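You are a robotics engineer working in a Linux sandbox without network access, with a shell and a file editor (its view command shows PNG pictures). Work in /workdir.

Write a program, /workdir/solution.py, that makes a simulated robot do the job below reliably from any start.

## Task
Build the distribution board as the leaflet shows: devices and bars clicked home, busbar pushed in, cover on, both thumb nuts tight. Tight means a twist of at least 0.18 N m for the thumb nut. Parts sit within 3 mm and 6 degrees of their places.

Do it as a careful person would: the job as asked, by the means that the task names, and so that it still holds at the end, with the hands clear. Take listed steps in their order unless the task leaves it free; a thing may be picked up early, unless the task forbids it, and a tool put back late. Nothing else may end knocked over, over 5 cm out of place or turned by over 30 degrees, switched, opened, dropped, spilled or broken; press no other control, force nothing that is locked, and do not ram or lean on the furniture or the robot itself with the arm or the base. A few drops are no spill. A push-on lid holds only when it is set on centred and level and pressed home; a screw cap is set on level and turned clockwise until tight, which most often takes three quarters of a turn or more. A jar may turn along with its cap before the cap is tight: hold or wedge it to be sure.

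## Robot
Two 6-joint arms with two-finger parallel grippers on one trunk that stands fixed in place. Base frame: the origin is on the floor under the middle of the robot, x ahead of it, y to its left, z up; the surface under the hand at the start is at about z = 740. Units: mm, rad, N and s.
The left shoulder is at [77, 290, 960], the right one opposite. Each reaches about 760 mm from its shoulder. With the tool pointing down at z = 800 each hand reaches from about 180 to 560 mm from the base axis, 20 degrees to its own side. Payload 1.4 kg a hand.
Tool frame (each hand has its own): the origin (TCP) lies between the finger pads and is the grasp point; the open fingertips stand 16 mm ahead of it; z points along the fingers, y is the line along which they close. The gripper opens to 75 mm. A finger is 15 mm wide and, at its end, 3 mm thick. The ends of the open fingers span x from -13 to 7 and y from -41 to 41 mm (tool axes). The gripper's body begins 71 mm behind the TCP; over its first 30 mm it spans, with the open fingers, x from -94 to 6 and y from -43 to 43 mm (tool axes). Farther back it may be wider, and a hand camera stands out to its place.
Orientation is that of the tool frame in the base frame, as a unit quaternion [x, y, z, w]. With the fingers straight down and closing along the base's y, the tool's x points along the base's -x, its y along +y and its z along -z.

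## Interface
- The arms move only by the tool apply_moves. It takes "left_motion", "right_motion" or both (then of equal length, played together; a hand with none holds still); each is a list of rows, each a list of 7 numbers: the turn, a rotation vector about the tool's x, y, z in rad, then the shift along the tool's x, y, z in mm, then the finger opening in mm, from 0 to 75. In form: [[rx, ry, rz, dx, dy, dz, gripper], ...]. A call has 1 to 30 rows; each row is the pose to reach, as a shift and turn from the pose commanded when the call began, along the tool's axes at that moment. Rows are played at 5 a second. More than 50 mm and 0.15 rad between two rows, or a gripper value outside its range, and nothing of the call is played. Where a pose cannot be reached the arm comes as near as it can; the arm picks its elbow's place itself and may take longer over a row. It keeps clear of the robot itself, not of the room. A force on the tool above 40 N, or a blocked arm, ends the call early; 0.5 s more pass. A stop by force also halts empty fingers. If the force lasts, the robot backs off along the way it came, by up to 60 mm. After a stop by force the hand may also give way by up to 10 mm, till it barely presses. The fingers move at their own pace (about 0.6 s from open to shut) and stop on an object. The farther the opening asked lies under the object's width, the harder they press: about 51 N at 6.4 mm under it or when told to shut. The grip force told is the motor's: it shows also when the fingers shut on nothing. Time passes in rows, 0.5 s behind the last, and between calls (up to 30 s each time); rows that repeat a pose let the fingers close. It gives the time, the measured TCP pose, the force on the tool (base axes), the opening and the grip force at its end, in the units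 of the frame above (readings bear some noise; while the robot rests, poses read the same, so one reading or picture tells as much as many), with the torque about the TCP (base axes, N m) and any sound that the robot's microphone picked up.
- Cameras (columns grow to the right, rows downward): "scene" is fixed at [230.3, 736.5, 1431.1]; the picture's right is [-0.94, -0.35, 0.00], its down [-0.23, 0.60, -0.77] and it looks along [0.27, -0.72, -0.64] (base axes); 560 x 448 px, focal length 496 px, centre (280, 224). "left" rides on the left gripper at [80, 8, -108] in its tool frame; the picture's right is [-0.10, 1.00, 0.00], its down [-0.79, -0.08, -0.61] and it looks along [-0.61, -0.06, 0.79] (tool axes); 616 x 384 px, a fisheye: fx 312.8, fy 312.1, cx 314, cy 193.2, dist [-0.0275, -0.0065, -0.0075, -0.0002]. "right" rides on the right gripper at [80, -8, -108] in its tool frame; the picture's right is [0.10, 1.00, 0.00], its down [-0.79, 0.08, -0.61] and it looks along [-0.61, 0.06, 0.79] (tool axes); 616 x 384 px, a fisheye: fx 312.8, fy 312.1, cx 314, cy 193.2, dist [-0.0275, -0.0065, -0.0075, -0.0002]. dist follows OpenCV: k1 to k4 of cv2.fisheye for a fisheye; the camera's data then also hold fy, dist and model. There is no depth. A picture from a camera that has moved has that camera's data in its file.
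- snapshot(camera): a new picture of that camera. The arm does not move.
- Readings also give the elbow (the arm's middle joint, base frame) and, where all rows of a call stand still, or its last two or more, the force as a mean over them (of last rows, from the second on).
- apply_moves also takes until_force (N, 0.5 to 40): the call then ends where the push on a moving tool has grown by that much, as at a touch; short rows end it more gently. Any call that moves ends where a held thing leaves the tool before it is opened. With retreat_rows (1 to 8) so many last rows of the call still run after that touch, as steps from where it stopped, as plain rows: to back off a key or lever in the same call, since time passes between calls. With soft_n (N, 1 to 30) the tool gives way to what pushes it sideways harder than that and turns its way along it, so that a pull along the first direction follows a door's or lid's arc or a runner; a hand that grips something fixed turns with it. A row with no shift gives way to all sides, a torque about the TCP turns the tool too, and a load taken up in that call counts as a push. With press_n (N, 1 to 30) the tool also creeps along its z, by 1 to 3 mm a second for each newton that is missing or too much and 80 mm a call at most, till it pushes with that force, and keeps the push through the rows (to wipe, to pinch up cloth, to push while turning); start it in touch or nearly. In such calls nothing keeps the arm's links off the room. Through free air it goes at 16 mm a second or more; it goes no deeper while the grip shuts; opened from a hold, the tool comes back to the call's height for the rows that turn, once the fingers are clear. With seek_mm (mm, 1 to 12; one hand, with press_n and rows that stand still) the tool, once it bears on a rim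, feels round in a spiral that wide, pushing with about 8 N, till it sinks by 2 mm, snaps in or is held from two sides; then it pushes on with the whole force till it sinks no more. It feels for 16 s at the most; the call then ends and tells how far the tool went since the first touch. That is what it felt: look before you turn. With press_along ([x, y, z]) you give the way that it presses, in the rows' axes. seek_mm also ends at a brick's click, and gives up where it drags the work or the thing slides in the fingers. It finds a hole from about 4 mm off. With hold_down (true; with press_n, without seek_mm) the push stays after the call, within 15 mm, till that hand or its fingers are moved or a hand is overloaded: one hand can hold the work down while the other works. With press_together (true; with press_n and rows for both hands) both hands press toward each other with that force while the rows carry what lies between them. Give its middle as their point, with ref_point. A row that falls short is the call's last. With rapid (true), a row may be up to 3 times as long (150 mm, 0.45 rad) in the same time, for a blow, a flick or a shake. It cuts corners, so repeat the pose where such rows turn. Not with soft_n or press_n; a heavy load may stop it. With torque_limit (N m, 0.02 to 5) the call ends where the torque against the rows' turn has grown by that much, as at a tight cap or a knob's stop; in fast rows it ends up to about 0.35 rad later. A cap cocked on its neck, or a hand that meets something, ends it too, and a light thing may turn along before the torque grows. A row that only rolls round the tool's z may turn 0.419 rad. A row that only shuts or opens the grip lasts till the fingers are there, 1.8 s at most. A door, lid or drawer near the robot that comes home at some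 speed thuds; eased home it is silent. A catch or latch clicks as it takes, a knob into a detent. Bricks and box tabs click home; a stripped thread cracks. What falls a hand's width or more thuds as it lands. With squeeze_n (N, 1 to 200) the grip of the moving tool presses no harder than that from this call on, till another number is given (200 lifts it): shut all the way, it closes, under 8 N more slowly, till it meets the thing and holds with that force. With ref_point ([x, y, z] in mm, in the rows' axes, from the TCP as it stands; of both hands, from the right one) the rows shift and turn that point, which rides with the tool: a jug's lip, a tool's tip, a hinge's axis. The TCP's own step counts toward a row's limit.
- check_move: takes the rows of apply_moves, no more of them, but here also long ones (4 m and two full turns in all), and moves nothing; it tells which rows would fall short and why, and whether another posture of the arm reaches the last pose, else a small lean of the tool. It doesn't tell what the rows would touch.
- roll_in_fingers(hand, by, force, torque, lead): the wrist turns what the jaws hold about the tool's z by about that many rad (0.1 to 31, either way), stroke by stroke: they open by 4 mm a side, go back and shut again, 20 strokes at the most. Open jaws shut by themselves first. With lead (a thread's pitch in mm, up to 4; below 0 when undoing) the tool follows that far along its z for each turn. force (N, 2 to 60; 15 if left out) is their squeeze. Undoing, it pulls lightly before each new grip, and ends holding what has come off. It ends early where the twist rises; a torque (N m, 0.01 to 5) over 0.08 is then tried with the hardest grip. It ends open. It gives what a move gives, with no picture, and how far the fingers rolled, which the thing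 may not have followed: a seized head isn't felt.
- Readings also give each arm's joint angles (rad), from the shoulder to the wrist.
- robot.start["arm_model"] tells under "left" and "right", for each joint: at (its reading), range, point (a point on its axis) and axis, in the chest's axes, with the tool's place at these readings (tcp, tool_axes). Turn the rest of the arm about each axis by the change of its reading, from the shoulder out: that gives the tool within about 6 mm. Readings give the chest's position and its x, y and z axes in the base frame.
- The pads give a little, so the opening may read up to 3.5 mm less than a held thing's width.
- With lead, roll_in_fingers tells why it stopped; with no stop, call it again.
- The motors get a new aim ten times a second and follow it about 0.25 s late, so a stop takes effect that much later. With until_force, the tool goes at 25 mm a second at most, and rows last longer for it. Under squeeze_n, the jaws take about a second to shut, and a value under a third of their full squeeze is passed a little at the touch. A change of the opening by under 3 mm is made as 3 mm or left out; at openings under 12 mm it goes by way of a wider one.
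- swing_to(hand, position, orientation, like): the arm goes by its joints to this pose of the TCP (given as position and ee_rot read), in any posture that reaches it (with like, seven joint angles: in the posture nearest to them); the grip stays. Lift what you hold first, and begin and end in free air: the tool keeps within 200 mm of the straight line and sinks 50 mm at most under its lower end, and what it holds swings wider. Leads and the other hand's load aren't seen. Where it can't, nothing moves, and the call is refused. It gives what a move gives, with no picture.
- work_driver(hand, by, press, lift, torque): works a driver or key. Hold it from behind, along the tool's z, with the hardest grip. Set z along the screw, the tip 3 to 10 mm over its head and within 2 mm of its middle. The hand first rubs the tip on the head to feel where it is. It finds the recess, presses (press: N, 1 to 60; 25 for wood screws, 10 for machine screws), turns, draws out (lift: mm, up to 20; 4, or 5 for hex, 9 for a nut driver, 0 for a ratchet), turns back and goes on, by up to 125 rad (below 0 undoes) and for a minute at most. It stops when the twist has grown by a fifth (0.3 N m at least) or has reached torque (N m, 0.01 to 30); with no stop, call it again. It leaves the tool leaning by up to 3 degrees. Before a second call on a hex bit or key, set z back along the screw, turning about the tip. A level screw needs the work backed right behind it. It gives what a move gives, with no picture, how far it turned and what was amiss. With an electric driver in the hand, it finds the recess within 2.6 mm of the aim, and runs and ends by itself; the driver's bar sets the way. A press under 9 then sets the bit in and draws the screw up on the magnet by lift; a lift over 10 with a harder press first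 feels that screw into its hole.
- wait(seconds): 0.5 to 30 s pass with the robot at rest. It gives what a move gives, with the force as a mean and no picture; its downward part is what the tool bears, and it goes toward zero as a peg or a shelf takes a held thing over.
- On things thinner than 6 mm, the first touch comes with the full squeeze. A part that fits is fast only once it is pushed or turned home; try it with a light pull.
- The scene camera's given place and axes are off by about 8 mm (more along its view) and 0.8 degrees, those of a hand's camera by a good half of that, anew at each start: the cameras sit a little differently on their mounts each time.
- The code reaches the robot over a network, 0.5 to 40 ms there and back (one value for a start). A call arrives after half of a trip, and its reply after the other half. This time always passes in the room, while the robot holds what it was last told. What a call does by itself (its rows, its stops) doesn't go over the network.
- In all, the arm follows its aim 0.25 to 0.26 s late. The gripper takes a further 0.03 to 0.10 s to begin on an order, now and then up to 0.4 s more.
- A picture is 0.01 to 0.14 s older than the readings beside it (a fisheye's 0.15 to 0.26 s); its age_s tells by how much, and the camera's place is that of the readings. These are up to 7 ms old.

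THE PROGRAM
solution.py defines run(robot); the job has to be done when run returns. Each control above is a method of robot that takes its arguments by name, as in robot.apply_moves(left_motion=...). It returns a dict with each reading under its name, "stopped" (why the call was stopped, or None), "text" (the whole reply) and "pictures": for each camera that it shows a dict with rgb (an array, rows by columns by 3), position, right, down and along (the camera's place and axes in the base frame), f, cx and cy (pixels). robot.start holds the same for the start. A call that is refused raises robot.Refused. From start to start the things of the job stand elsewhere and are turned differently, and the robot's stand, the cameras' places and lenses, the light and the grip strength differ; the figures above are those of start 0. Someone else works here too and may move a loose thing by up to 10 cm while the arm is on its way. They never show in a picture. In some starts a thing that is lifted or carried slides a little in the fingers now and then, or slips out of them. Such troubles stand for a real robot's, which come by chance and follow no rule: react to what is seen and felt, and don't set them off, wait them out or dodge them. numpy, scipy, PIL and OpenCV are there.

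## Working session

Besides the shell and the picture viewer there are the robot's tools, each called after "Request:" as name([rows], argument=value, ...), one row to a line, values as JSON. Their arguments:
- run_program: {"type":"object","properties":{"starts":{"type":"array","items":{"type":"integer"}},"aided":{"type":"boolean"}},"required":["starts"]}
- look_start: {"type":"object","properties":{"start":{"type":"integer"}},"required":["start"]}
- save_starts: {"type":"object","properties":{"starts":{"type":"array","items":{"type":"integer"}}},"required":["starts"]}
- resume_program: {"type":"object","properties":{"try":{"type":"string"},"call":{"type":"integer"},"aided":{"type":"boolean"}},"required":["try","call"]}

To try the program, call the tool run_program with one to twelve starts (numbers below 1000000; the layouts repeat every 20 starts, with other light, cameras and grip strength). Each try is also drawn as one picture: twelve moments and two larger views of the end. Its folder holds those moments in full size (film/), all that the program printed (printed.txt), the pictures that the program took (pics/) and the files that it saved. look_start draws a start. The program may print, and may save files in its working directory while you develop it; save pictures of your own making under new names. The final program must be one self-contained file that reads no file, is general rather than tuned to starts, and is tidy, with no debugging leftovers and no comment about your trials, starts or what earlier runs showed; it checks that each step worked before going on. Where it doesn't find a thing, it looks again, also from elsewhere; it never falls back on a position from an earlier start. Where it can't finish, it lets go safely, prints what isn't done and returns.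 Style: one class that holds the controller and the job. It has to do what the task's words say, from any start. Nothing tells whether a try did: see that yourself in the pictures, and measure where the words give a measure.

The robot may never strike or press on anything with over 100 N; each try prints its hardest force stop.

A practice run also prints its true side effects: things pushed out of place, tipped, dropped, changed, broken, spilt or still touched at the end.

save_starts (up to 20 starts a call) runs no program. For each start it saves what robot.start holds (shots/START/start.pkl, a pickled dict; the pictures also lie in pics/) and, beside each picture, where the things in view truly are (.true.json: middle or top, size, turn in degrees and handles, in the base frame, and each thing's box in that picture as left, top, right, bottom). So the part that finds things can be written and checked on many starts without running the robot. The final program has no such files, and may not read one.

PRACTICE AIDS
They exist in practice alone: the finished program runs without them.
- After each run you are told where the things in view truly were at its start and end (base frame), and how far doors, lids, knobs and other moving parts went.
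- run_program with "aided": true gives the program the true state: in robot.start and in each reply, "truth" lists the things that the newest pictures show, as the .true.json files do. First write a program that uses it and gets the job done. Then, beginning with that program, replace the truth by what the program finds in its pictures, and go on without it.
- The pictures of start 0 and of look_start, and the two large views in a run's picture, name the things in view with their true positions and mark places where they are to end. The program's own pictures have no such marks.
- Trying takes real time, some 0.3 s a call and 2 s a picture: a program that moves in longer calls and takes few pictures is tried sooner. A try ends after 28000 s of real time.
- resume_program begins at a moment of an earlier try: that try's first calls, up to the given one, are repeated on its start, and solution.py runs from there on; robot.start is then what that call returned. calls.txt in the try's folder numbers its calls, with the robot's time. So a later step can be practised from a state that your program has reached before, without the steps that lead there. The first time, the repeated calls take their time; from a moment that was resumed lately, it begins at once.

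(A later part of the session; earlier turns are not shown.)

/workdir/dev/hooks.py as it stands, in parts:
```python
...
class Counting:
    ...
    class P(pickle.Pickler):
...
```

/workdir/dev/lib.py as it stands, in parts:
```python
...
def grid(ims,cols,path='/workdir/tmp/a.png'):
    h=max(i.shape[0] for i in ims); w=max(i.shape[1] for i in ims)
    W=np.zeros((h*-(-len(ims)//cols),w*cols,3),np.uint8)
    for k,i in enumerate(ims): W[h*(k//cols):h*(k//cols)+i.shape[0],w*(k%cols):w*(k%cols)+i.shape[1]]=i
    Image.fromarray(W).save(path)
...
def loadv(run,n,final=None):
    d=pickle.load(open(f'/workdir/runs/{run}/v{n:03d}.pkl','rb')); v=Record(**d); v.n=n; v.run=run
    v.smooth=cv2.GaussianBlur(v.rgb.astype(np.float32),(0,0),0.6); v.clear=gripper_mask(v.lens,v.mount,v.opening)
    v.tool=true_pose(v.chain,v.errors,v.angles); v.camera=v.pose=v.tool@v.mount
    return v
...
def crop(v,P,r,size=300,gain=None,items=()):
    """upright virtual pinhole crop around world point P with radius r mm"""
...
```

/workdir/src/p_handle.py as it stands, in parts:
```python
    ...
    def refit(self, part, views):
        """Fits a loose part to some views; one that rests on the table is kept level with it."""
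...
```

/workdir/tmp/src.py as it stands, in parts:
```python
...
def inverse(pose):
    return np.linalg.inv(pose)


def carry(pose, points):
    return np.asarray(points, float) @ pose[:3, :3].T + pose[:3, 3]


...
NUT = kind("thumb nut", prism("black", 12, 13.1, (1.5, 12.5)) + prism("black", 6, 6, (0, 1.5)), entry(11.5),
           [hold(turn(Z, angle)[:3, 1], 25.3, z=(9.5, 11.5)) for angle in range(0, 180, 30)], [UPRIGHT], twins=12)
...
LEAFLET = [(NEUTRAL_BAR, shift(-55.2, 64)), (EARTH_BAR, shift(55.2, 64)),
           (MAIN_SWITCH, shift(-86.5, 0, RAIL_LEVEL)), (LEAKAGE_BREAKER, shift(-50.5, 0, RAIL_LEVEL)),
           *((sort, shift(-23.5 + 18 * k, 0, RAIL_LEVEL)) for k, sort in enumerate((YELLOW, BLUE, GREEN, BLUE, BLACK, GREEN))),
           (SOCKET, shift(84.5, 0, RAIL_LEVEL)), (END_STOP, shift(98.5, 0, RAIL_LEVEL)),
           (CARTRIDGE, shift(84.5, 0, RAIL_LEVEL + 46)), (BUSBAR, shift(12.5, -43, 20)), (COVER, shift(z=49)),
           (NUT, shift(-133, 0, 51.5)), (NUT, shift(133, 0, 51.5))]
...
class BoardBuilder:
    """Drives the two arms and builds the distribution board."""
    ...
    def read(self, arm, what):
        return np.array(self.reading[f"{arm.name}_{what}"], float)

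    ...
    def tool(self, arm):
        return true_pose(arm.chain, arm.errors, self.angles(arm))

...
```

View /workdir/runs/016_start13/film.png

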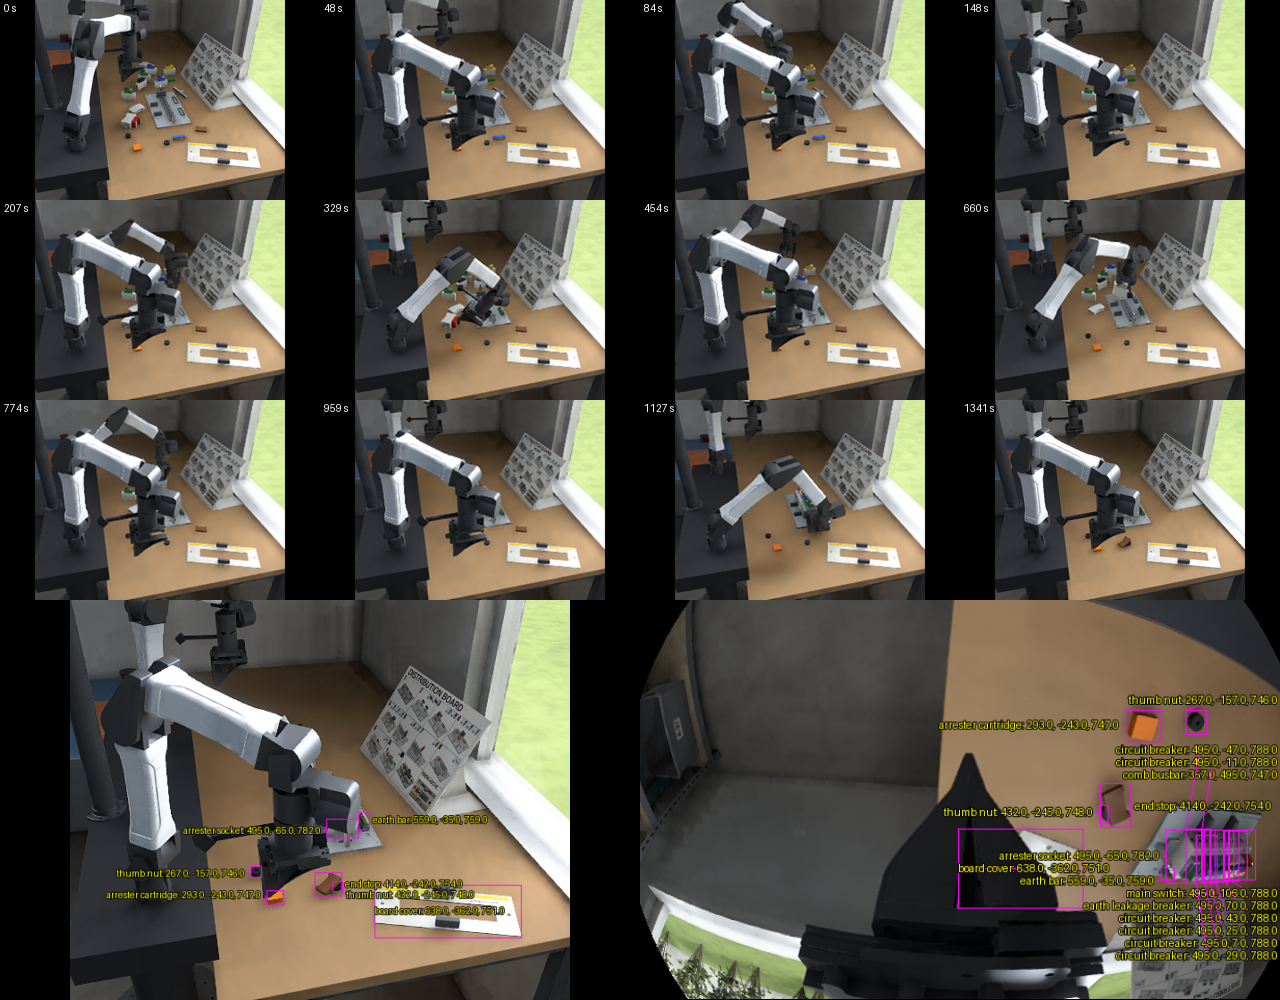

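```bash
cd /workdir && cat > dev/lg.sh <<'E'
#!/bin/bash
# lg.sh run [from] [to] : compact log
awk -v a=${2:-0} -v b=${3:-99999} '$1>=a && $1<=b' /workdir/runs/$1/log.txt | grep -E "PLAN|refit| grip|SHORT|INSPECT|PRESS|LOST|NONE|ROUTE|ROLL|heard|stopped|EARLY|REFIND|WONT|gauge|FOUND|NUT|Error" | sed -E 's/ real [0-9]+ cpu [0-9]+//; s/ +/ /g; s/\[ /[/g; s/ \]/]/g; s/; the commanded.*//; s/earth leakage breaker/RCD/; s/breaker/br/; s/\.00//g; s/ rows \[[^]]*\]//; s/ w [0-9.]+ g [0-9.]+//' | cut -c1-170
E
chmod +x dev/lg.sh; dev/lg.sh 016_start0 | grep -vE " grip|refit.* 0\.[5-9][0-9] [0-9]"
```

```text
83.5 gauge [-4.82 4.91 0.] (np.float64(6.884427826852615), np.float64(0.3205577548465635))
83.5 EARLY busbar
83.5 PLAN busbar left 13.08 w 16 lean 45 45 skew 12 at [629. -3. 747.] [523.94 499.31 740.]
104.8 PLAN neutral bar right 25.51 w 56 lean 5 5 skew 0 at [542. -278. 747.] [303.68 -290.1 747.]
133.3 PLAN neutral bar left 18.40 w 56 lean 50 40 skew 0 at [298. -279. 747.] [280. 460. 740.]
164.6 PLAN neutral bar left 3.03 w 56 lean 35 35 skew 0 at [276. 462. 751.] seat
190.7 SHORT -1.02
194.2 #170 l 2 err [80. -50.6 104.6] F [-0.7 0.7 0.1] stopped in row 2 (left hand): the arm was blocked (hand on something outside)
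195.0 SHORT 0.26 False
199.3 INSPECT neutral bar 0.55 117.50 [-0.45 -0.9 1.03 0.46 0.13 0.15]
199.3 PRESS 1.26 ('right', array([0.25, 0.07, -0.97]))
214.7 #186 r 2 err [71.3 30.6 91.6] F [-3.2 -1.2 20.] heard: snap
217.3 PLAN green br left 8.08 w 44.60 lean 40 40 skew 0 at [489. 181. 778.] [300.69 -279.6 740.]
244.4 PLAN earth bar left 25.57 w 56 lean 25 25 skew 0 at [618. 148. 747.] [280. 70.75 747.]
265.4 PLAN earth bar right 17.18 w 56 lean 50 40 skew 0 at [277. 63. 747.] [280. -100. 740.]
293.6 PLAN earth bar right 1.76 w 14 lean 5 5 skew 0 at [281. -99. 751.] seat
315.9 SHORT 0.26
318.5 #268 r 1 err [46.3 26.3 72.8] F [-0.3 0. 18.7] heard: snap
319.8 SHORT -0.65 True
323.7 INSPECT earth bar 0.72 110 [0.23 -0.29 0.22 -0.19 -0.54 -0.1]
323.7 PLAN main switch left 13.76 w 46 lean 5 5 skew 0 at [450. 387. 758.] [260.56 532.08 757.7]
347.9 PLAN main switch left 7.33 w 44.60 lean 30 60 skew 0 at [281. 499. 758.] [500.51 339.39 740.]
373.8 PLAN main switch left 0.74 w 35.40 lean 20 20 skew 0 at [497. 340. 778.] seat
398.2 SHORT 1.38
400.8 #345 l 1 err [44.7 -32.4 65.5] F [-0.8 0.8 16.5] heard: snap
402.1 SHORT 0.96 True
406.0 INSPECT main switch 0.67 243.50 [0.18 -0.03 0.64 0.23 -0.15 -0.02]
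406.0 PLAN RCD right 8.99 w 46 lean 35 35 skew 0 at [323. -35. 758.] [489.24 -323.49 757.7]
430.4 PLAN RCD right 2.52 w 44.60 lean 50 40 skew 0 at [457. -300. 758.] seat
454.7 SHORT 0.24
456.5 #396 r 2 err [34.2 29.8 71.4] F [1. 0.7 14.8] heard: snap
457.8 SHORT 0.92 True
461.7 INSPECT RCD 0.63 143 [0.47 0.39 1.39 0.62 0.22 -0.12]
461.7 PLAN yellow br left 8.03 w 17.60 lean 25 25 skew 0 at [628. 306. 778.] [279.49 -0.61 740.]
486.5 PLAN yellow br right 1.57 w 44.60 lean 15 15 skew 0 at [278. 2. 778.] seat
515.8 SHORT 0.71
517.2 #447 r 1 err [29.6 17.4 50.2] F [-0.7 -0.7 15.7] heard: snap
518.3 SHORT 0.31 True
522.2 INSPECT yellow br 0.69 196.50 [0.2 0.05 0.11 0.05 -0.04 -0.3]
522.2 PLAN blue br left 4.67 w 44.60 lean 35 35 skew 0 at [527. 129. 778.] seat
537.0 NO ROUTE [np.float64(11.052856553273045), np.float64(10.020489043399085)]
544.2 PLAN blue br right 7.64 w 17.60 lean 45 45 skew 0 at [457. 141. 778.] [460.51 -300.61 740.]
570.5 PLAN blue br right 1.24 w 44.60 lean 20 20 skew 0 at [457. -301. 778.] seat
592.5 SHORT 0.58
594.1 #516 r 1 err [29.9 18.6 47.7] F [-1.7 0.2 14.3] heard: snap
595.3 SHORT 0.25 True
599.3 INSPECT blue br 0.70 192 [0.14 -0.04 0.13 -0.05 0.08 -0.12]
599.3 PLAN green br right 1.43 w 44.60 lean 30 30 skew 0 at [344. 196. 778.] seat
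620.9 SHORT 0.12
623.1 #546 r 1 err [46.5 30.5 61.3] F [-0.4 -0.4 18.2] heard: snap
624.4 SHORT -0.07 True
628.3 INSPECT green br 0.63 178.50 [-0.01 -0.29 0.07 -0.25 0.01 0.05]
628.3 PLAN blue br left 7.65 w 17.60 lean 0 0 skew 0 at [382. 290. 778.] [280.79 -0.14 740.]
650.9 PLAN blue br right 1.23 w 44.60 lean 20 20 skew 0 at [280. 0. 778.] seat
676.5 SHORT 0.99
677.9 #596 r 1 err [30.7 16.6 45.9] F [1. 0.6 12.9] heard: snap
679.1 SHORT 0.79 True
683.0 INSPECT blue br 0.66 185.50 [0.35 -0.16 0.1 -0.08 -0.1 0.02]
683.0 PLAN black br right 1.27 w 44.60 lean 20 20 skew 0 at [343. 126. 778.] seat
704.4 SHORT 0.69
705.9 #626 r 1 err [30.7 12.4 44.8] F [1.4 0.3 15.6] heard: snap
707.0 SHORT 0.73 True
710.9 INSPECT black br 0.68 177 [0.67 -0.08 0.47 -0.02 -0.22 0.12]
710.9 PLAN green br right 0.97 w 44.60 lean 0 0 skew 0 at [300. -280. 778.] seat
733.9 SHORT 0.63
735.4 #655 r 1 err [29.2 14.5 45.1] F [-1.5 1.8 13.5] heard: snap
736.5 SHORT 0.13 True
740.4 INSPECT green br 0.70 115 [-0.33 -0.02 1.43 0.23 0.12 0.54]
740.4 PLAN arrester socket right 4.36 w 44 lean 25 65 skew 0 at [338. -405. 749.] seat
767.8 SHORT -0.15
769.6 #685 r 2 err [27.7 19.7 59.8] F [-0.5 0.1 15.5] heard: snap
770.7 SHORT 0.22 True
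774.6 INSPECT arrester socket 0.65 161.50 [0.67 -0.27 0.76 -0.61 0.03 0.98]
774.6 PLAN end stop right 14.12 w 29 lean 5 5 skew 0 at [238. -189. 745.] [277.05 -316.74 744.9]
783.5 refit end stop 0.37 101 [-2.83 -4.48 -0.7] 0.30
798.9 PLAN end stop right 5.57 w 52 lean 35 55 skew 0 at [281. -300. 745.] seat
803.6 refit end stop 0.28 98 [-3.93 1.58 -1.42] 0.43
809.1 REFIND end stop 1
809.1 PLAN end stop right 10.57 w 52 lean 35 55 skew 0 at [275. -288. 745.] seat
813.8 refit end stop 0.40 113.50 [2.12 -9.17 -0.01] 0.23
832.9 SHORT -0.93
838.9 SHORT 0.37 False
842.8 INSPECT end stop 0.42 76 [1.17 -0.32 -0.23 0.52 0.01 0.31]
842.8 PRESS 1 ('right', array([0.04, 0.17, -0.98]))
847.1 #751 r 22 err [-12.9 -28.2 47.2] F [1.2 -0.4 0.3] stopped in row 14 (right hand): the held thing left the tool
847.1 PRESS 3.84 ('right', array([0. , 0.26, -0.97]))
861.1 PLAN end stop right 1.60 w 52 lean 5.03 5 skew 0 at [492. -179. 767.] seat
865.2 #765 r 14 err [6.5 1.1 7.9] F [0.2 -0.4 3.5] heard: pop
866.0 refit end stop 0.32 61.50 [5.05 -9.49 5.26] 9.06
874.8 #777 r 1 err [57.8 -0.4 57.1] F [1.4 -0.2 0.] stopped in row 1 (right hand): the force on the tool passed its limit at 40 N (the readings are from after the stop)
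877.1 LOST end stop 4.8 52
892.6 REFIND end stop 1
892.6 NONE end stop
```

```bash
cd /workdir && awk '$1>=350 && $1<=356 || $1>=372 && $1<=378 || $1>=424 && $1<=436' runs/016_start13/log.txt | sed -E 's/ +/ /g' | cut -c1-200
```

```text
350.5 #299 r 1 rows [495.8 92.5 815.8] err [-2.1 -6.8 -8.9] F [-1. -1. -0.3] w 44.50 g 58.10 
350.5 servo [-0.2 -0.42 0.08] [-0.11 0.1 -0.19]
351.5 #300 r 2 rows [495.6 92.1 813.4] err [12.2 9. 27.5] F [-1.9 -0.7 3.1] w 44.50 g 58.00 
351.5 SHORT -0.24
351.5 CHECKPOINT in 300
352.4 #301 r 2 rows [495.5 91. 811.9] err [29.4 26.7 59.8] F [ 0.3 0.1 10.6] w 44.50 g 57.70 
352.4 PUSH 10 [ 2.72 -0.55 -1.76 -0.14 -0.37 -0.08]
353.3 #302 r 2 rows [493.8 89.7 809.4] err [47.2 45.9 88.1] F [ 1.1 -0.8 14.3] w 44.50 g 58.50 
353.3 PUSH 15 [ 4.37 -2.65 -4.34 -0.53 -0.69 -0.15]
354.6 #303 r 1 rows [495.6 91.8 814.7] err [ 55.2 54.4 101.8] F [ 1.5 -0.1 0.5] w 44.50 g 58.70 stopped in row 1 (right hand): the arm was blocked; the commanded pose is now the measured one
354.6 PUSH 19 [ 1. -0.88 1.33 -0.42 0.49 0.25]
355.3 #304 r 1 rows [495.4 92.9 814. ] err [ 2.9 -0.5 6.5] F [ 0.5 -2.8 4.3] w 44.50 g 57.70 
355.3 SHORT 0.52 False
356.0 #305 r 1 rows [495.5 92.5 815.1] err [-1. -3.7 -3.3] F [ 1. -0.2 1. ] w 44.50 g 58.00 
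372.3 #317 l 2 rows [506.1 109.4 831.5] err [17.1 -4.6 27.4] F [0.8 0.4 8.6] w 0.00 g 44.30 
372.3 PUSH 6 [-0.23 3.35 -1.9 -0.9 -0.12 0.15]
373.2 #318 l 2 rows [505.8 110.2 830.1] err [36.5 -6.7 53. ] F [-1.2 0.2 16. ] w 0.00 g 44.00 
373.2 PUSH 14 [ 0.34 2.63 -0.46 -0.28 -0.29 0.31]
374.1 #319 l 2 rows [505.2 111.9 828. ] err [51.6 -7.7 69.8] F [ 0.7 0.1 20.2] w 0.00 g 44.70 
374.1 PUSH 20 [ 1.55 1.08 1.47 -0.49 -0.14 0.05]
374.9 #320 l 1 rows [503.2 110.6 827. ] err [ 60.5 -11. 80.8] F [ 0. 0.8 24.5] w 0.00 g 44.30 
374.9 PUSH 24 [-0.57 -0.04 2.48 0.03 -0.38 0.21]
375.6 #321 l 1 rows [501.1 111.2 821.9] err [ 69.6 -12.6 87.1] F [-1.1 1.1 27.5] w 0.00 g 44.70 
375.6 PUSH 28 [-1.05 -2.52 7.49 0.68 -0.39 0.16]
376.8 #322 l 1 rows [509. 112.4 833.5] err [ 89. -13.7 109.6] F [-0.2 0.6 0.3] w 0.00 g 44.70 stopped in row 1 (left hand): the arm was blocked (hand on something outside); the commanded pose is now t
376.8 PUSH 32 [ 3.76 4.51 -3.95 -1.11 0.94 0.02]
377.5 #323 l 1 rows [508.5 110.6 831.4] err [10.3 -2.2 13.1] F [-1.7 1.8 6.2] w 0.00 g 45.60 
424.2 #373 l 13 rows [483.8 505.6 806.9] err [1.5 1. 2.5] F [ 0.3 0.8 -0.3] w 54.10 g 0.00 
424.9 #374 l 1 rows [483.9 506.1 807. ] err [1.1 1.2 1.7] F [ 0.1 -0.3 -0.4] w 54.10 g 0.00 
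424.9 #375 view 55 left
424.9 refit earth leakage breaker 0.67 216.50 [0.02 9.52 3.2 ] 2.60
426.1 #376 l 3 rows [486.6 517.2 793. ] err [ 1.2 -2.2 7.4] F [-0.7 -1.9 2.2] w 54.10 g 0.00 
426.1 servo [ 1.13 -2.22 7.44] [0.28 0.08 0.07]
426.9 #377 l 1 rows [486.5 517.4 792.9] err [ 2. -3.5 12.5] F [-0.6 -1.1 3.6] w 54.10 g 0.00 
426.9 servo [ 1.03 -2.02 7.34] [0.38 0.16 0.22]
427.6 #378 l 1 rows [486.4 517.6 792.8] err [ 2.8 -4.6 17.6] F [1.8 0.1 5.6] w 54.10 g 0.10 
427.6 servo [ 0.92 -1.82 7.25] [0.43 0.07 0.05]
428.3 #379 l 1 rows [486.3 518. 792.4] err [ 3.5 -5.3 22.2] F [-1.6 -1.8 6.7] w 54.10 g 0.10 
428.3 servo [ 0.83 -1.41 6.84] [0.29 0.09 0.23]
429.1 #380 l 1 rows [486.2 518.3 792.1] err [ 4.6 -5.7 26.7] F [-0.4 -1.2 10.8] w 54.10 g 0.30 
429.1 servo [ 0.73 -1.11 6.54] [ 0.25 0.08 -0.09]
429.8 #381 l 1 rows [486. 518.3 792.3] err [ 6.3 -5.7 28.7] F [ 0.3 -2.2 9.5] w 54.10 g 0.00 
429.8 servo [ 0.52 -1.11 6.76] [ 0.34 -0. 0.06]
430.7 #382 l 2 rows [486.1 518.6 791.5] err [ 6.9 -9.3 41.5] F [-1.2 -3.7 14. ] w 54.10 g 0.40 
430.7 servo [-0.1 -4.41 19.45] [0.6 0.21 0.03]
431.4 #383 l 1 rows [486. 519.1 791.1] err [ 7.4 -13.4 48.3] F [-3.2 -5.3 16.9] w 54.10 g 0.30 
431.4 servo [-0.6 -5.95 26.72] [0.43 0.48 0.38]
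432.2 #384 l 1 rows [485.7 519.6 791.4] err [ 10.5 -15. 49.8] F [-1.1 -4.3 19. ] w 54.10 g 0.00 
432.2 servo [-0.9 -5.44 27.01] [0.35 0.57 0.39]
432.9 #385 l 1 rows [485.5 519.9 791.3] err [ 14.2 -16. 51.6] F [-0.1 -5.4 18.3] w 54.10 g 0.10 
432.9 servo [-1.1 -5.14 26.89] [0.25 0.66 0.16]
434.2 #386 l 2 rows [484.3 535.2 790.9] err [13. -0.7 51.2] F [-3. -2.9 15. ] w 0.00 g 39.30 
435.2 #387 l 2 rows [484.3 535.2 790.9] err [13. -0.7 51.2] F [-2.2 -2.6 16.2] w 0.00 g 40.00 
435.2 LOST earth leakage breaker 0.0 44.60
```

```bash
cd /workdir && cat dev/lib.py
```

```text
import glob, pickle, json, sys, os
from PIL import Image
sys.path.insert(0,'/workdir/dev'); import build as _b
open('/workdir/tmp/src.py','w').write(_b.source()); exec(compile(_b.source(),'/workdir/tmp/src.py','exec'))
np.set_printoptions(precision=2,suppress=True,linewidth=200)
def campose(p):
    T=np.eye(4); R=np.array([p['right'],p['down'],p['along']],float).T; u,_,v=np.linalg.svd(R); T[:3,:3]=u@v; T[:3,3]=p['position']; return T
def oldlog(run):
    out=[]
    for tag,c,r,cmd,last in pickle.load(open(f'/workdir/runs/{run}/log.pkl','rb')):
        if c=='scene': continue
        p=r['pictures'][c]
        T=np.eye(4); T[:3,:3]=Rotation.from_quat(last[c+'_ee_rot']).as_matrix(); T[:3,3]=last[c+'_position']
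        out.append(Record(hand=c,rgb=p['rgb'],lens=lens_of(p),pose=campose(p),tool=T,q=np.array(last[c+'_joint angles'])[[0,1,3,4,5,6]],width=last[c+'_width'],truth=r.get('truth'),last=last))
    return out
def zoom(rgb,boxx,sc,path,grid=20,gain=1.0,pts=()):
    x0,y0,x1,y1=boxx
    im=cv2.resize(np.clip(rgb[y0:y1,x0:x1]*gain,0,255).astype(np.uint8),None,fx=sc,fy=sc,interpolation=cv2.INTER_CUBIC)
    for P,col in pts:
        for u,v in P: cv2.circle(im,(int(((u-x0+.5)*sc-.5)*16),int(((v-y0+.5)*sc-.5)*16)),14,col,-1,cv2.LINE_AA,4)
    if grid:
        for x in range(-(-x0//grid)*grid,x1,grid): cv2.line(im,(int((x-x0+.5)*sc),0),(int((x-x0+.5)*sc),8),(255,255,0)); cv2.putText(im,str(x),(int((x-x0)*sc)-8,20),0,0.35,(255,255,0))
        for y in range(-(-y0//grid)*grid,y1,grid): cv2.line(im,(0,int((y-y0+.5)*sc)),(8,int((y-y0+.5)*sc)),(255,255,0)); cv2.putText(im,str(y),(10,int((y-y0)*sc)+5),0,0.35,(255,255,0))
    if path: Image.fromarray(im).save(path)
    return im
def prep(v,mount=None):
    v.smooth=cv2.GaussianBlur(v.rgb.astype(np.float32),(0,0),0.6)
    v.mount=inverse(v.tool)@v.pose if mount is None else mount
    v.clear=gripper_mask(v.lens,v.mount,v.width)
    if mount is None: v.clear=cv2.erode(v.clear.astype(np.uint8),np.ones((1,1)))>0; dark=cv2.dilate((~v.clear).astype(np.uint8),np.ones((41,41)))>0; v.clear=~dark
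    return v
def fit1(v,form,pose,reaches=(12,8,5,3,2,2),others=(),prior=None):
    for r in reaches:
        e=visible_edges(v,form,pose,others)
        J,o,w=edge_terms(v,form,pose,e,r)
        x=np.zeros(6)
        for k in range(5):
            W=w*robust(J@x-o,max(r/2,0.8)*(1.5 if k<2 else 1))
            x=np.linalg.solve((J.T*W)@J+np.diag([1e-3]*3+[100]*3),(J.T*W)@o)
        pose=pose@twist(x)
    return pose,(W.sum()/max(e.trust.sum(),1e-6),len(W),np.sqrt((W*(J@x-o)**2).sum()/W.sum()))
def overlay(v,items,boxx=None,sc=2,gain=1.2):
    pts=[]
    for i,(form,pose) in enumerate(items):
        e=visible_edges(v,form,pose,items[:i]+items[i+1:])
        P=project(v.lens,carry(pose,form.points[e.index])); pts.append((np.array([615,383])-P,(255,0,255) if i%2==0 else (0,255,255)))
    return zoom(v.rgb[::-1,::-1],boxx or (0,0,616,384),sc,None,grid=0,gain=gain,pts=pts)
def grid(ims,cols,path='/workdir/tmp/a.png'):
    h=max(i.shape[0] for i in ims); w=max(i.shape[1] for i in ims)
    W=np.zeros((h*-(-len(ims)//cols),w*cols,3),np.uint8)
    for k,i in enumerate(ims): W[h*(k//cols):h*(k//cols)+i.shape[0],w*(k%cols):w*(k%cols)+i.shape[1]]=i
    Image.fromarray(W).save(path)
def refine(pieces,obs,iters=4,fixed=(),show=True,reach=3,others=None):
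    """obs: list of [view,pose]; adjusts box faces. fixed: list of (box,face) held."""
    pieces=[[p[0],p[1].copy(),p[2].copy()] for p in pieces]; nb=len(pieces)*6; n=nb+6*len(obs)
    for it in range(iters):
        F=shape(pieces); Js=[];os_=[];ws=[]
        for k,(v,P) in enumerate(obs):
            e=visible_edges(v,F,P,others[k] if others else ()); J,o,w=edge_terms(v,F,P,e,reach if it<iters-1 else 2)
            if not len(o): continue
            A=np.zeros((len(o),n)); A[:,nb+6*k:nb+6*k+6]=J; s=F.source[e.index]
            for c in (1,2):
                ax=F.axes[s[:,0],:,s[:,c]//2]; A[np.arange(len(o)),s[:,0]*6+s[:,c]]=(J[:,:3]*ax).sum(1)
            Js.append(A);os_.append(o);ws.append(w)
        A=np.vstack(Js);o=np.concatenate(os_);w=np.concatenate(ws); x=np.zeros(n)
        pr=np.r_[np.full(nb,1.5),np.tile([1e-3]*3+[10]*3,len(obs))]
        for b,f in fixed: pr[b*6+f]=1e6
        for k in range(6):
            W=w*robust(A@x-o,2.0 if k<3 else 1.0); H=(A.T*W)@A; x=np.linalg.solve(H+np.diag(pr),(A.T*W)@o)
        for k in range(len(obs)): obs[k][1]=obs[k][1]@twist(x[nb+6*k:nb+6*k+6])
        for b,p in enumerate(pieces):
            d=x[b*6:b*6+6].reshape(3,2); p[1]=p[1]@shift(*d.mean(1)); p[2]=np.maximum(p[2]+(d[:,1]-d[:,0])/2,0.05)
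    print('rms',np.sqrt((W*(A@x-o)**2).sum()/W.sum()),'inl',W.sum()/len(W))
    if show:
        info=np.diag(H)[:nb].reshape(-1,6)
        for b,p in enumerate(pieces):
            c=p[1][:3,:3].T@p[1][:3,3]; r=np.c_[c-p[2],c+p[2]].ravel()
            if info[b].max()>8: print(b,p[0],' '.join(f"{a:7.1f}" if i>8 else '      ?' for a,i in zip(r,info[b])))
    return pieces
def loadv(run,n,final=None):
    d=pickle.load(open(f'/workdir/runs/{run}/v{n:03d}.pkl','rb')); v=Record(**d); v.n=n; v.run=run
    v.smooth=cv2.GaussianBlur(v.rgb.astype(np.float32),(0,0),0.6); v.clear=gripper_mask(v.lens,v.mount,v.opening)
    v.tool=true_pose(v.chain,v.errors,v.angles); v.camera=v.pose=v.tool@v.mount
    return v
def partviews(run):
    out=[]
    for l in open(f'/workdir/runs/{run}/log.txt'):
        w=l.split()
        if len(w)>2 and w[1]=='part': out.append((' '.join(w[2:-1]),int(w[-1])))
    return out
def crop(v,P,r,size=300,gain=None,items=()):
    """upright virtual pinhole crop around world point P with radius r mm"""
    c=carry(inverse(v.pose),P); d=np.linalg.norm(c); z=c/d; up=inverse(v.pose)[:3,2]; x=unit(np.cross(z,up)); y=np.cross(z,x)
    g=(np.arange(size)+.5-size/2)/size*2*r/d; D=z+g[None,:,None]*x+g[:,None,None]*y
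    im=cv2.remap(v.rgb,project(v.lens,D).astype(np.float32),None,cv2.INTER_CUBIC)
    gain=gain or min(2.5,230/np.percentile(im.max(2),98)); im=np.clip(im*gain,0,255).astype(np.uint8)
    for i,(form,pose) in enumerate(items):
        e=visible_edges(v,form,pose,list(items[:i])+list(items[i+1:]),spacing=2.5); Q=carry(pose,form.points[e.index]); Q=Q/(Q@z)[:,None]
        for a,b in zip(Q@x,Q@y): cv2.circle(im,(int((a*d/2/r*size+size/2-.5)*16),int((b*d/2/r*size+size/2-.5)*16)),12,(255,0,255) if i%2==0 else (0,255,255),-1,cv2.LINE_AA,4)
    return im
```

```bash
cd /workdir && cat >> dev/lib.py <<'E'
SORT={s.name:s for s,_ in LEAFLET}
def seen(run,n,name,r=70,size=400,refit=True):
    """crop of a loose part in a saved view with the fitted overlay"""
    v=loadv(run,n); sort=SORT[name]
    cands=[p for k,p in v.loose if k==name]; P=min(cands,key=lambda p:np.linalg.norm(p[:3,3]-v.tool[:3,3]))
    if refit:
        b=BoardBuilder.__new__(BoardBuilder); b.board=v.board; b.mounted=[Record(sort=SORT[k],seat=s) for k,s in v.mounted]; b.loose=[Record(sort=SORT[k],pose=p) for k,p in v.loose]
        f=b.refit([p for p in b.loose if p.pose is P][0],[v]); P=f.pose; print(n,name,'%.2f'%f.score,P[:3,3])
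    return crop(v,carry(P,sort.middle),r,size,items=[(sort.form,inverse(v.camera)@P)])
E
cat > tmp/t.py <<'E'
exec(open('/workdir/dev/lib.py').read())
import re
def views_before(run,pat):
    last=None
    for l in open(f'/workdir/runs/{run}/log.txt'):
        m=re.search(r'view (\d+)',l)
        if m: last=int(m[1])
        if re.search(pat,l): yield last
ims=[seen('016_start13',55,'earth leakage breaker',90)]
ims+=[seen('016_start13',n,'arrester socket',90) for n in list(views_before('016_start13','refit arrester s'))[:1]]
ims+=[seen('016_start13',n,'end stop',50) for n in list(views_before('016_start13','refit end stop'))[:1]]
ims+=[seen('016_start0',n,'end stop',50) for n in list(views_before('016_start0','refit end stop'))[:3]]
grid(ims,3)
E
python tmp/t.py; sed -n '/^def views_before/,/yield last/p' tmp/t.py >> dev/lib.py; sed -i '1s/$/, re/' dev/lib.py
```

```text
55 earth leakage breaker 0.67 [479.48 473.48 760.9 ]
114 arrester socket 0.76 [357.02  20.67 748.15]
121 end stop 0.38 [ 609.56 -207.38  744.49]
87 end stop 0.37 [ 218.48 -197.2   744.2 ]
89 end stop 0.28 [ 274.2  -314.66  743.48]
92 end stop 0.40 [ 274.6  -314.23  744.89]
```

View /workdir/tmp/a.png

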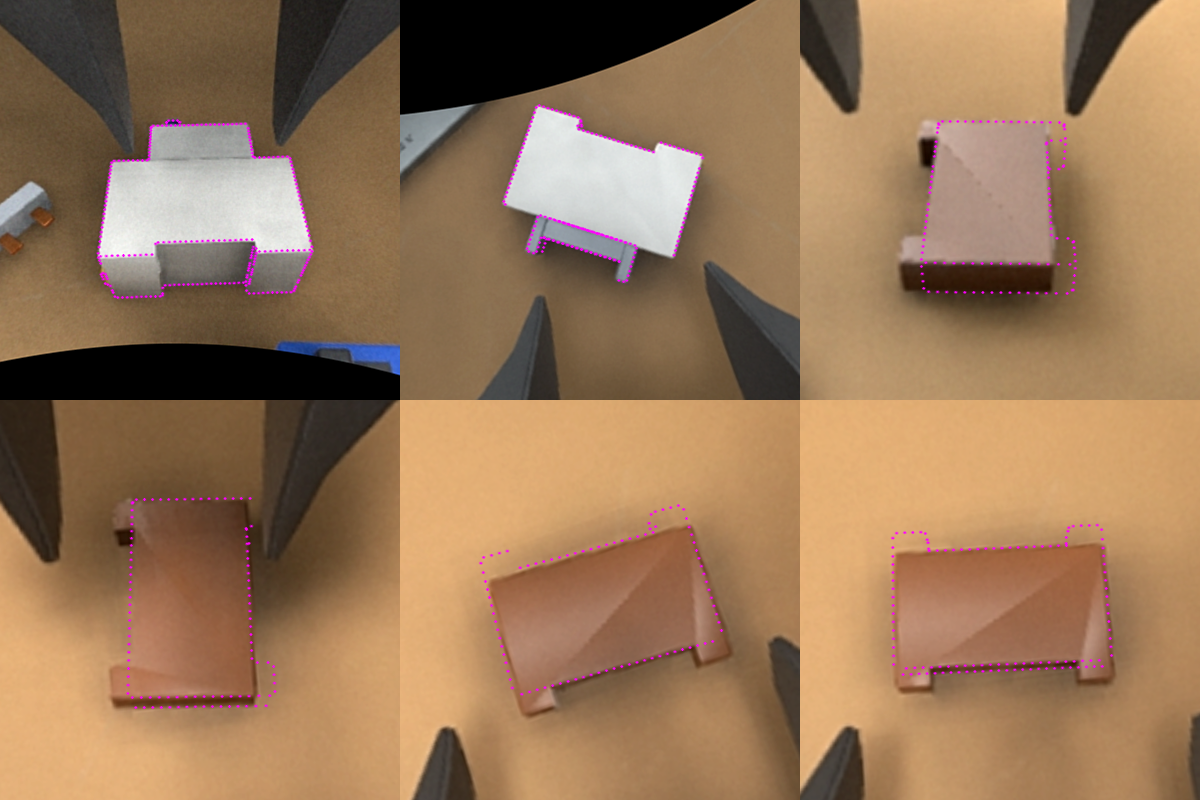

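```bash
cd /workdir && for s in 11 10; do echo == $s; dev/lg.sh 016_start$s | grep -vE " grip 0\.[5-9]|refit.* 0\.[5-9][0-9] [0-9]|heard: snap|SHORT -?[01]\.[0-9]+( True)?$|INSPECT.* 0\.[5-9][0-9] [0-9]" | grep -v "end stop" | cut -c1-135 | head -75; done
```

```text
== 11
87.8 gauge [2.63 -9.04 0.] (np.float64(9.418136242539228), np.float64(0.6679297972660234))
87.8 EARLY busbar
87.8 PLAN busbar right 12.41 w 16 lean 45 45 skew 0 at [664. -94. 747.] [281.37 -23.76 740.]
112.6 PLAN neutral bar right 28.47 w 21.50 lean 25 25 skew 0 at [629. -277. 747.] [360. -450.75 747.]
139.0 PLAN neutral bar right 18.82 w 56 lean 50 40 skew 0 at [355. -438. 747.] [280. -500. 740.]
162.5 PLAN neutral bar right 3.40 w 56 lean 40 40 skew 0 at [280. -499. 751.] seat
192.2 #171 r 2 err [88. 42.1 103.8] F [-1.3 -0.5 3.3] stopped in row 2 (right hand): the arm was blocked (hand on something outside)
193.2 SHORT 0.61 False
197.0 PRESS 2.20 ('right', array([0.3 , 0.17, -0.94]))
210.9 PLAN earth bar left 25.40 w 56 lean 5 5 skew 0 at [297. 114. 747.] [429.31 454.62 747.]
235.6 PLAN earth bar left 18.97 w 56 lean 50 40 skew 0 at [420. 459. 747.] [280. 300. 740.]
239.8 refit earth bar 0.44 172 [-11.92 6.47 -1.06] 0.28
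246.2 LOST earth bar 0.0 56
258.4 REFIND earth bar 1
258.4 PLAN earth bar left 18.99 w 56 lean 50 40 skew 0 at [419. 429. 747.] [280. 300. 740.]
264.1 refit earth bar 0.43 171.50 [-13.47 9.45 -1.75] 1.68
280.1 PLAN earth bar right 3.56 w 56 lean 40 40 skew 0 at [281. 300. 751.] seat
311.8 #270 r 2 err [62.6 18. 69.1] F [-2.8 -1.2 4.2] stopped in row 2 (right hand): the arm was blocked (hand on something outside)
312.5 SHORT 2.01 False
316.1 PRESS 1.49 ('right', array([0.25, 0.07, -0.97]))
330.2 PLAN main switch left 7.65 w 44.60 lean 40 50 skew 0 at [541. 355. 758.] [440.79 480.14 740.]
356.5 PLAN main switch left 1.16 w 35.40 lean 30 30 skew 0 at [440. 478. 778.] seat
372.5 grip 0.42 133.50 [0.77 0.21 -2.94 0.36 -1.68 0.26]
389.9 PLAN RCD left 8.74 w 44.60 lean 40 40 skew 0 at [716. 329. 758.] [285.72 377.07 757.7]
410.7 PLAN RCD right 1.85 w 44.60 lean 50 40 skew 0 at [279. 339. 758.] seat
453.7 PLAN yellow br left 14.29 w 17.60 lean 35 35 skew 0 at [634. 259. 778.] [500.27 420.75 740.]
477.9 PLAN yellow br left 7.82 w 44.60 lean 60 60 skew 0 at [498. 419. 778.] [280.79 -339.86 740.]
483.2 refit yellow br 0.46 200 [2.38 1.02 -2.96] 0.55
496.4 grip 0.46 193 [1.3 -0.13 -2.3 0.68 -1.58 -0.84]
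506.0 PLAN yellow br right 1.26 w 44.60 lean 15 15 skew 0 at [280. -341. 778.] seat
539.5 PLAN blue br right 1.70 w 44.60 lean 35 35 skew 0 at [375. 202. 778.] seat
573.5 PLAN green br left 8.09 w 17.60 lean 0 0 skew 0 at [536. 269. 778.] [280.69 179.6 740.]
592.1 grip 0.44 92 [1.15 -0.01 -0.75 -0.08 -0.37 0.11]
596.9 PLAN green br right 2.01 w 44.60 lean 45 45 skew 0 at [485. 145. 778.] seat
628.8 PLAN blue br left 7.87 w 44.60 lean 60 60 skew 0 at [609. 151. 778.] [280.79 -339.86 740.]
658.4 PLAN blue br right 1.01 w 44.60 lean 10 10 skew 0 at [280. -342. 778.] seat
692.8 PLAN black br right 2.77 w 44.60 lean 55 55 skew 0 at [479. 211. 778.] seat
726.8 PLAN green br right 1.35 w 44.60 lean 25 25 skew 0 at [278. 181. 778.] seat
756.8 PLAN arrester socket left 9.68 w 44 lean 30 30 skew 0 at [421. -90. 749.] [393.83 230.39 748.8]
765.8 refit arrester socket 0.14 211.50 [7.28 12.97 0.22] 10.57
780.4 REFIND arrester socket 1
780.4 PLAN arrester socket right 10.12 w 46 lean 5 5 skew 0 at [421. -90. 749.] [294.81 -292.75 748.8]
806.2 PLAN arrester socket right 3.14 w 44 lean 40 50 skew 0 at [282. -322. 749.] seat
825.0 grip 0.48 162.50 [0.81 -0.04 0.09 0.13 -0.68 -0.12]
862.0 grip 0.37 74.50 [-1.3 -0.01 3.04 0.04 -1.71 -0.06]
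874.2 SHORT 2.91 False
904.6 SHORT 1.47 False
908.4 PRESS 1.43 ('right', array([0.18, 0.18, -0.97]))
923.9 PRESS 1.43 ('right', array([0.18, 0.18, -0.97]))
934.6 #827 r 5 err [-1. 3.5 15.2] F [0.9 0.3 1.4] stopped in row 1 (right hand): the arm was blocked (hand on something outside)
940.5 #829 r 19 err [-1.1 0.4 -8.8] F [-1.5 0. -0.3] heard: pop
== 10
82.2 gauge [7.12 -3.05 0.] (np.float64(7.7471286396699135), np.float64(1.4583716916700533))
82.2 EARLY busbar
82.2 PLAN busbar right 10.98 w 16 lean 40 40 skew 0 at [630. -116. 747.] [280. 216. 740.]
106.6 PLAN neutral bar right 25.50 w 56 lean 5 5 skew 0 at [342. -328. 747.] [366.91 -268.23 747.]
134.8 PLAN neutral bar left 18.28 w 56 lean 50 40 skew 0 at [361. -260. 747.] [280. 140. 740.]
143.4 refit neutral bar 0.41 165 [4.25 -1.44 2.34] 0.82
161.7 PLAN neutral bar left 2.90 w 56 lean 30 30 skew 0 at [281. 146. 751.] seat
192.4 #172 l 1 err [91.7 -44. 99.] F [2.1 -1.1 2.7] stopped in row 1 (left hand): the arm was blocked (hand on something outside)
193.1 SHORT 0.73 False
196.9 PRESS 1.26 ('left', array([0.22, -0.13, -0.97]))
211.8 PLAN earth bar right 24.61 w 56 lean 0 0 skew 0 at [330. 74. 747.] [276.32 -50.1 747.]
239.0 PLAN earth bar left 17.34 w 56 lean 50 40 skew 0 at [280. -38. 747.] [280. -40. 740.]
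268.8 PLAN earth bar right 1.94 w 14 lean 15 15 skew 0 at [281. -37. 751.] seat
303.5 SHORT 0.47 False
307.4 PRESS 0.56 ('right', array([0.06, 0.06, -1.]))
318.0 PLAN main switch left 7.18 w 44.60 lean 45 45 skew 0 at [581. 433. 758.] [360.69 299.6 740.]
346.1 PLAN main switch left 0.69 w 35.40 lean 15 15 skew 0 at [359. 299. 778.] seat
375.9 PLAN RCD left 7.49 w 35.40 lean 25 25 skew 0 at [601. 216. 778.] [460.27 500.75 740.]
395.9 PLAN RCD left 1.08 w 44.60 lean 25 25 skew 0 at [460. 499. 778.] seat
413.4 grip 0.45 159 [1.59 0.3 -1.26 0.48 -1.36 0.03]
425.8 SHORT 14.77
425.8 SHORT 14.77 False
448.8 #413 l 1 err [67. -62. 115.5] F [2.1 -1.2 1.9] stopped in row 1 (left hand): the arm was blocked
449.7 SHORT -2.60 False
453.3 PLAN RCD right 1.17 w 44.60 lean 30.17 30 skew 0 at [502. 10. 788.] seat
461.8 refit RCD 0.49 198 [0.14 -0.21 1.19] 1
492.4 PLAN yellow br left 7.93 w 44.60 lean 55 55 skew 0 at [597. 321. 778.] [279.21 -320.14 740.]
522.8 PLAN yellow br right 1.33 w 44.60 lean 25 25 skew 0 at [278. -318. 778.] seat
561.0 PLAN blue br left 7.75 w 17.60 lean 5 5 skew 0 at [437. 375. 778.] [280.69 -40.4 740.]
579.0 grip 0.43 100 [0.08 0.21 -0.09 0.37 0.18 0.54]
584.7 PLAN blue br right 1.28 w 44.60 lean 25 25 skew 0 at [279. -38. 778.] seat
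623.0 PLAN green br left 4.81 w 44.60 lean 35 35 skew 0 at [473. 269. 778.] seat
638.7 NO ROUTE [np.float64(13.907753095129465), np.float64(10.020404521823885)]
650.0 PLAN green br left 7.78 w 44.60 lean 35 35 skew 0 at [595. 262. 778.] [280.79 -40.14 740.]
668.8 PLAN green br right 1.25 w 44.60 lean 20 20 skew 0 at [277. -36. 778.] seat
706.4 PLAN blue br left 8.12 w 17.60 lean 35 35 skew 0 at [602. 144. 778.] [279.49 79.39 740.]
732.8 PLAN blue br right 1.61 w 44.60 lean 15 15 skew 0 at [279. 81. 778.] seat
772.8 PLAN black br left 7.71 w 17.60 lean 0 0 skew 0 at [478. 318. 778.] [280.69 79.6 740.]
790.3 grip 0.42 76 [-1.24 0.3 2.15 0.74 0.04 -0.28]
795.4 PLAN black br right 1.23 w 44.60 lean 20 20 skew 0 at [279. 80. 778.] seat
828.1 PLAN green br right 5.55 w 44.60 lean 45 45 skew 0 at [418. 196. 778.] seat
856.2 SHORT 1 True
860.3 PLAN arrester socket right 5.19 w 44 lean 25 65 skew 0 at [336. -152. 749.] seat
879.2 LOST arrester socket 0.0 44
890.1 REFIND arrester socket 1
890.1 PLAN arrester socket right 5.19 w 44 lean 25 65 skew 0 at [336. -152. 749.] seat
905.3 LOST arrester socket 0.0 44
916.3 REFIND arrester socket 1
916.3 PLAN arrester socket right 5.19 w 44 lean 25 65 skew 0 at [336. -152. 749.] seat
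930.5 #856 r 2 err [-5.3 30.4 43.2] F [-0.4 0.5 0.] stopped in row 1 (right hand): the force on the tool passed its limit at 40 N (the 
931.5 LOST arrester socket 0.0 44
942.4 REFIND arrester socket 1
942.4 PLAN arrester socket right 5.19 w 44 lean 25 65 skew 0 at [336. -152. 749.] seat
957.8 LOST arrester socket 0.0 44
968.5 REFIND arrester socket 1
968.5 PLAN arrester socket right 5.19 w 44 lean 25 65 skew 0 at [336. -152. 749.] seat
982.9 #910 r 2 err [-5.8 27.5 42.4] F [0.8 0.3 -0.1] stopped in row 2 (right hand): the force on the tool passed its limit at 40 N (the
983.8 LOST arrester socket 0.0 44
994.4 REFIND arrester socket 1
994.4 PLAN arrester socket right 5.19 w 44 lean 25 65 skew 0 at [336. -152. 749.] seat
1010.0 LOST arrester socket 0.0 44
1020.8 REFIND arrester socket 1
1020.8 PLAN arrester socket right 5.19 w 44 lean 25 65 skew 0 at [336. -152. 749.] seat
1036.2 LOST arrester socket 0.0 44
1047.5 REFIND arrester socket 1
1047.5 PLAN arrester socket right 5.19 w 44 lean 25 65 skew 0 at [336. -152. 749.] seat
1063.2 LOST arrester socket 0.0 44
1074.4 REFIND arrester socket 1
1074.4 PLAN arrester socket right 5.19 w 44 lean 25 65 skew 0 at [336. -152. 749.] seat
1088.8 #1018 r 2 err [-5.1 30.4 40.6] F [0.7 0. 1.1] stopped in row 2 (right hand): the force on the tool passed its limit at 40 N (the
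1089.7 LOST arrester socket 0.0 44
1100.3 REFIND arrester socket 1
1100.3 PLAN arrester socket right 5.19 w 44 lean 25 65 skew 0 at [336. -152. 749.] seat
1114.6 #1045 r 2 err [-10.3 26.5 41.5] F [0.4 0.1 -0.2] stopped in row 1 (right hand): the force on the tool passed its limit at 40 N (
1115.5 LOST arrester socket 0.0 44
```

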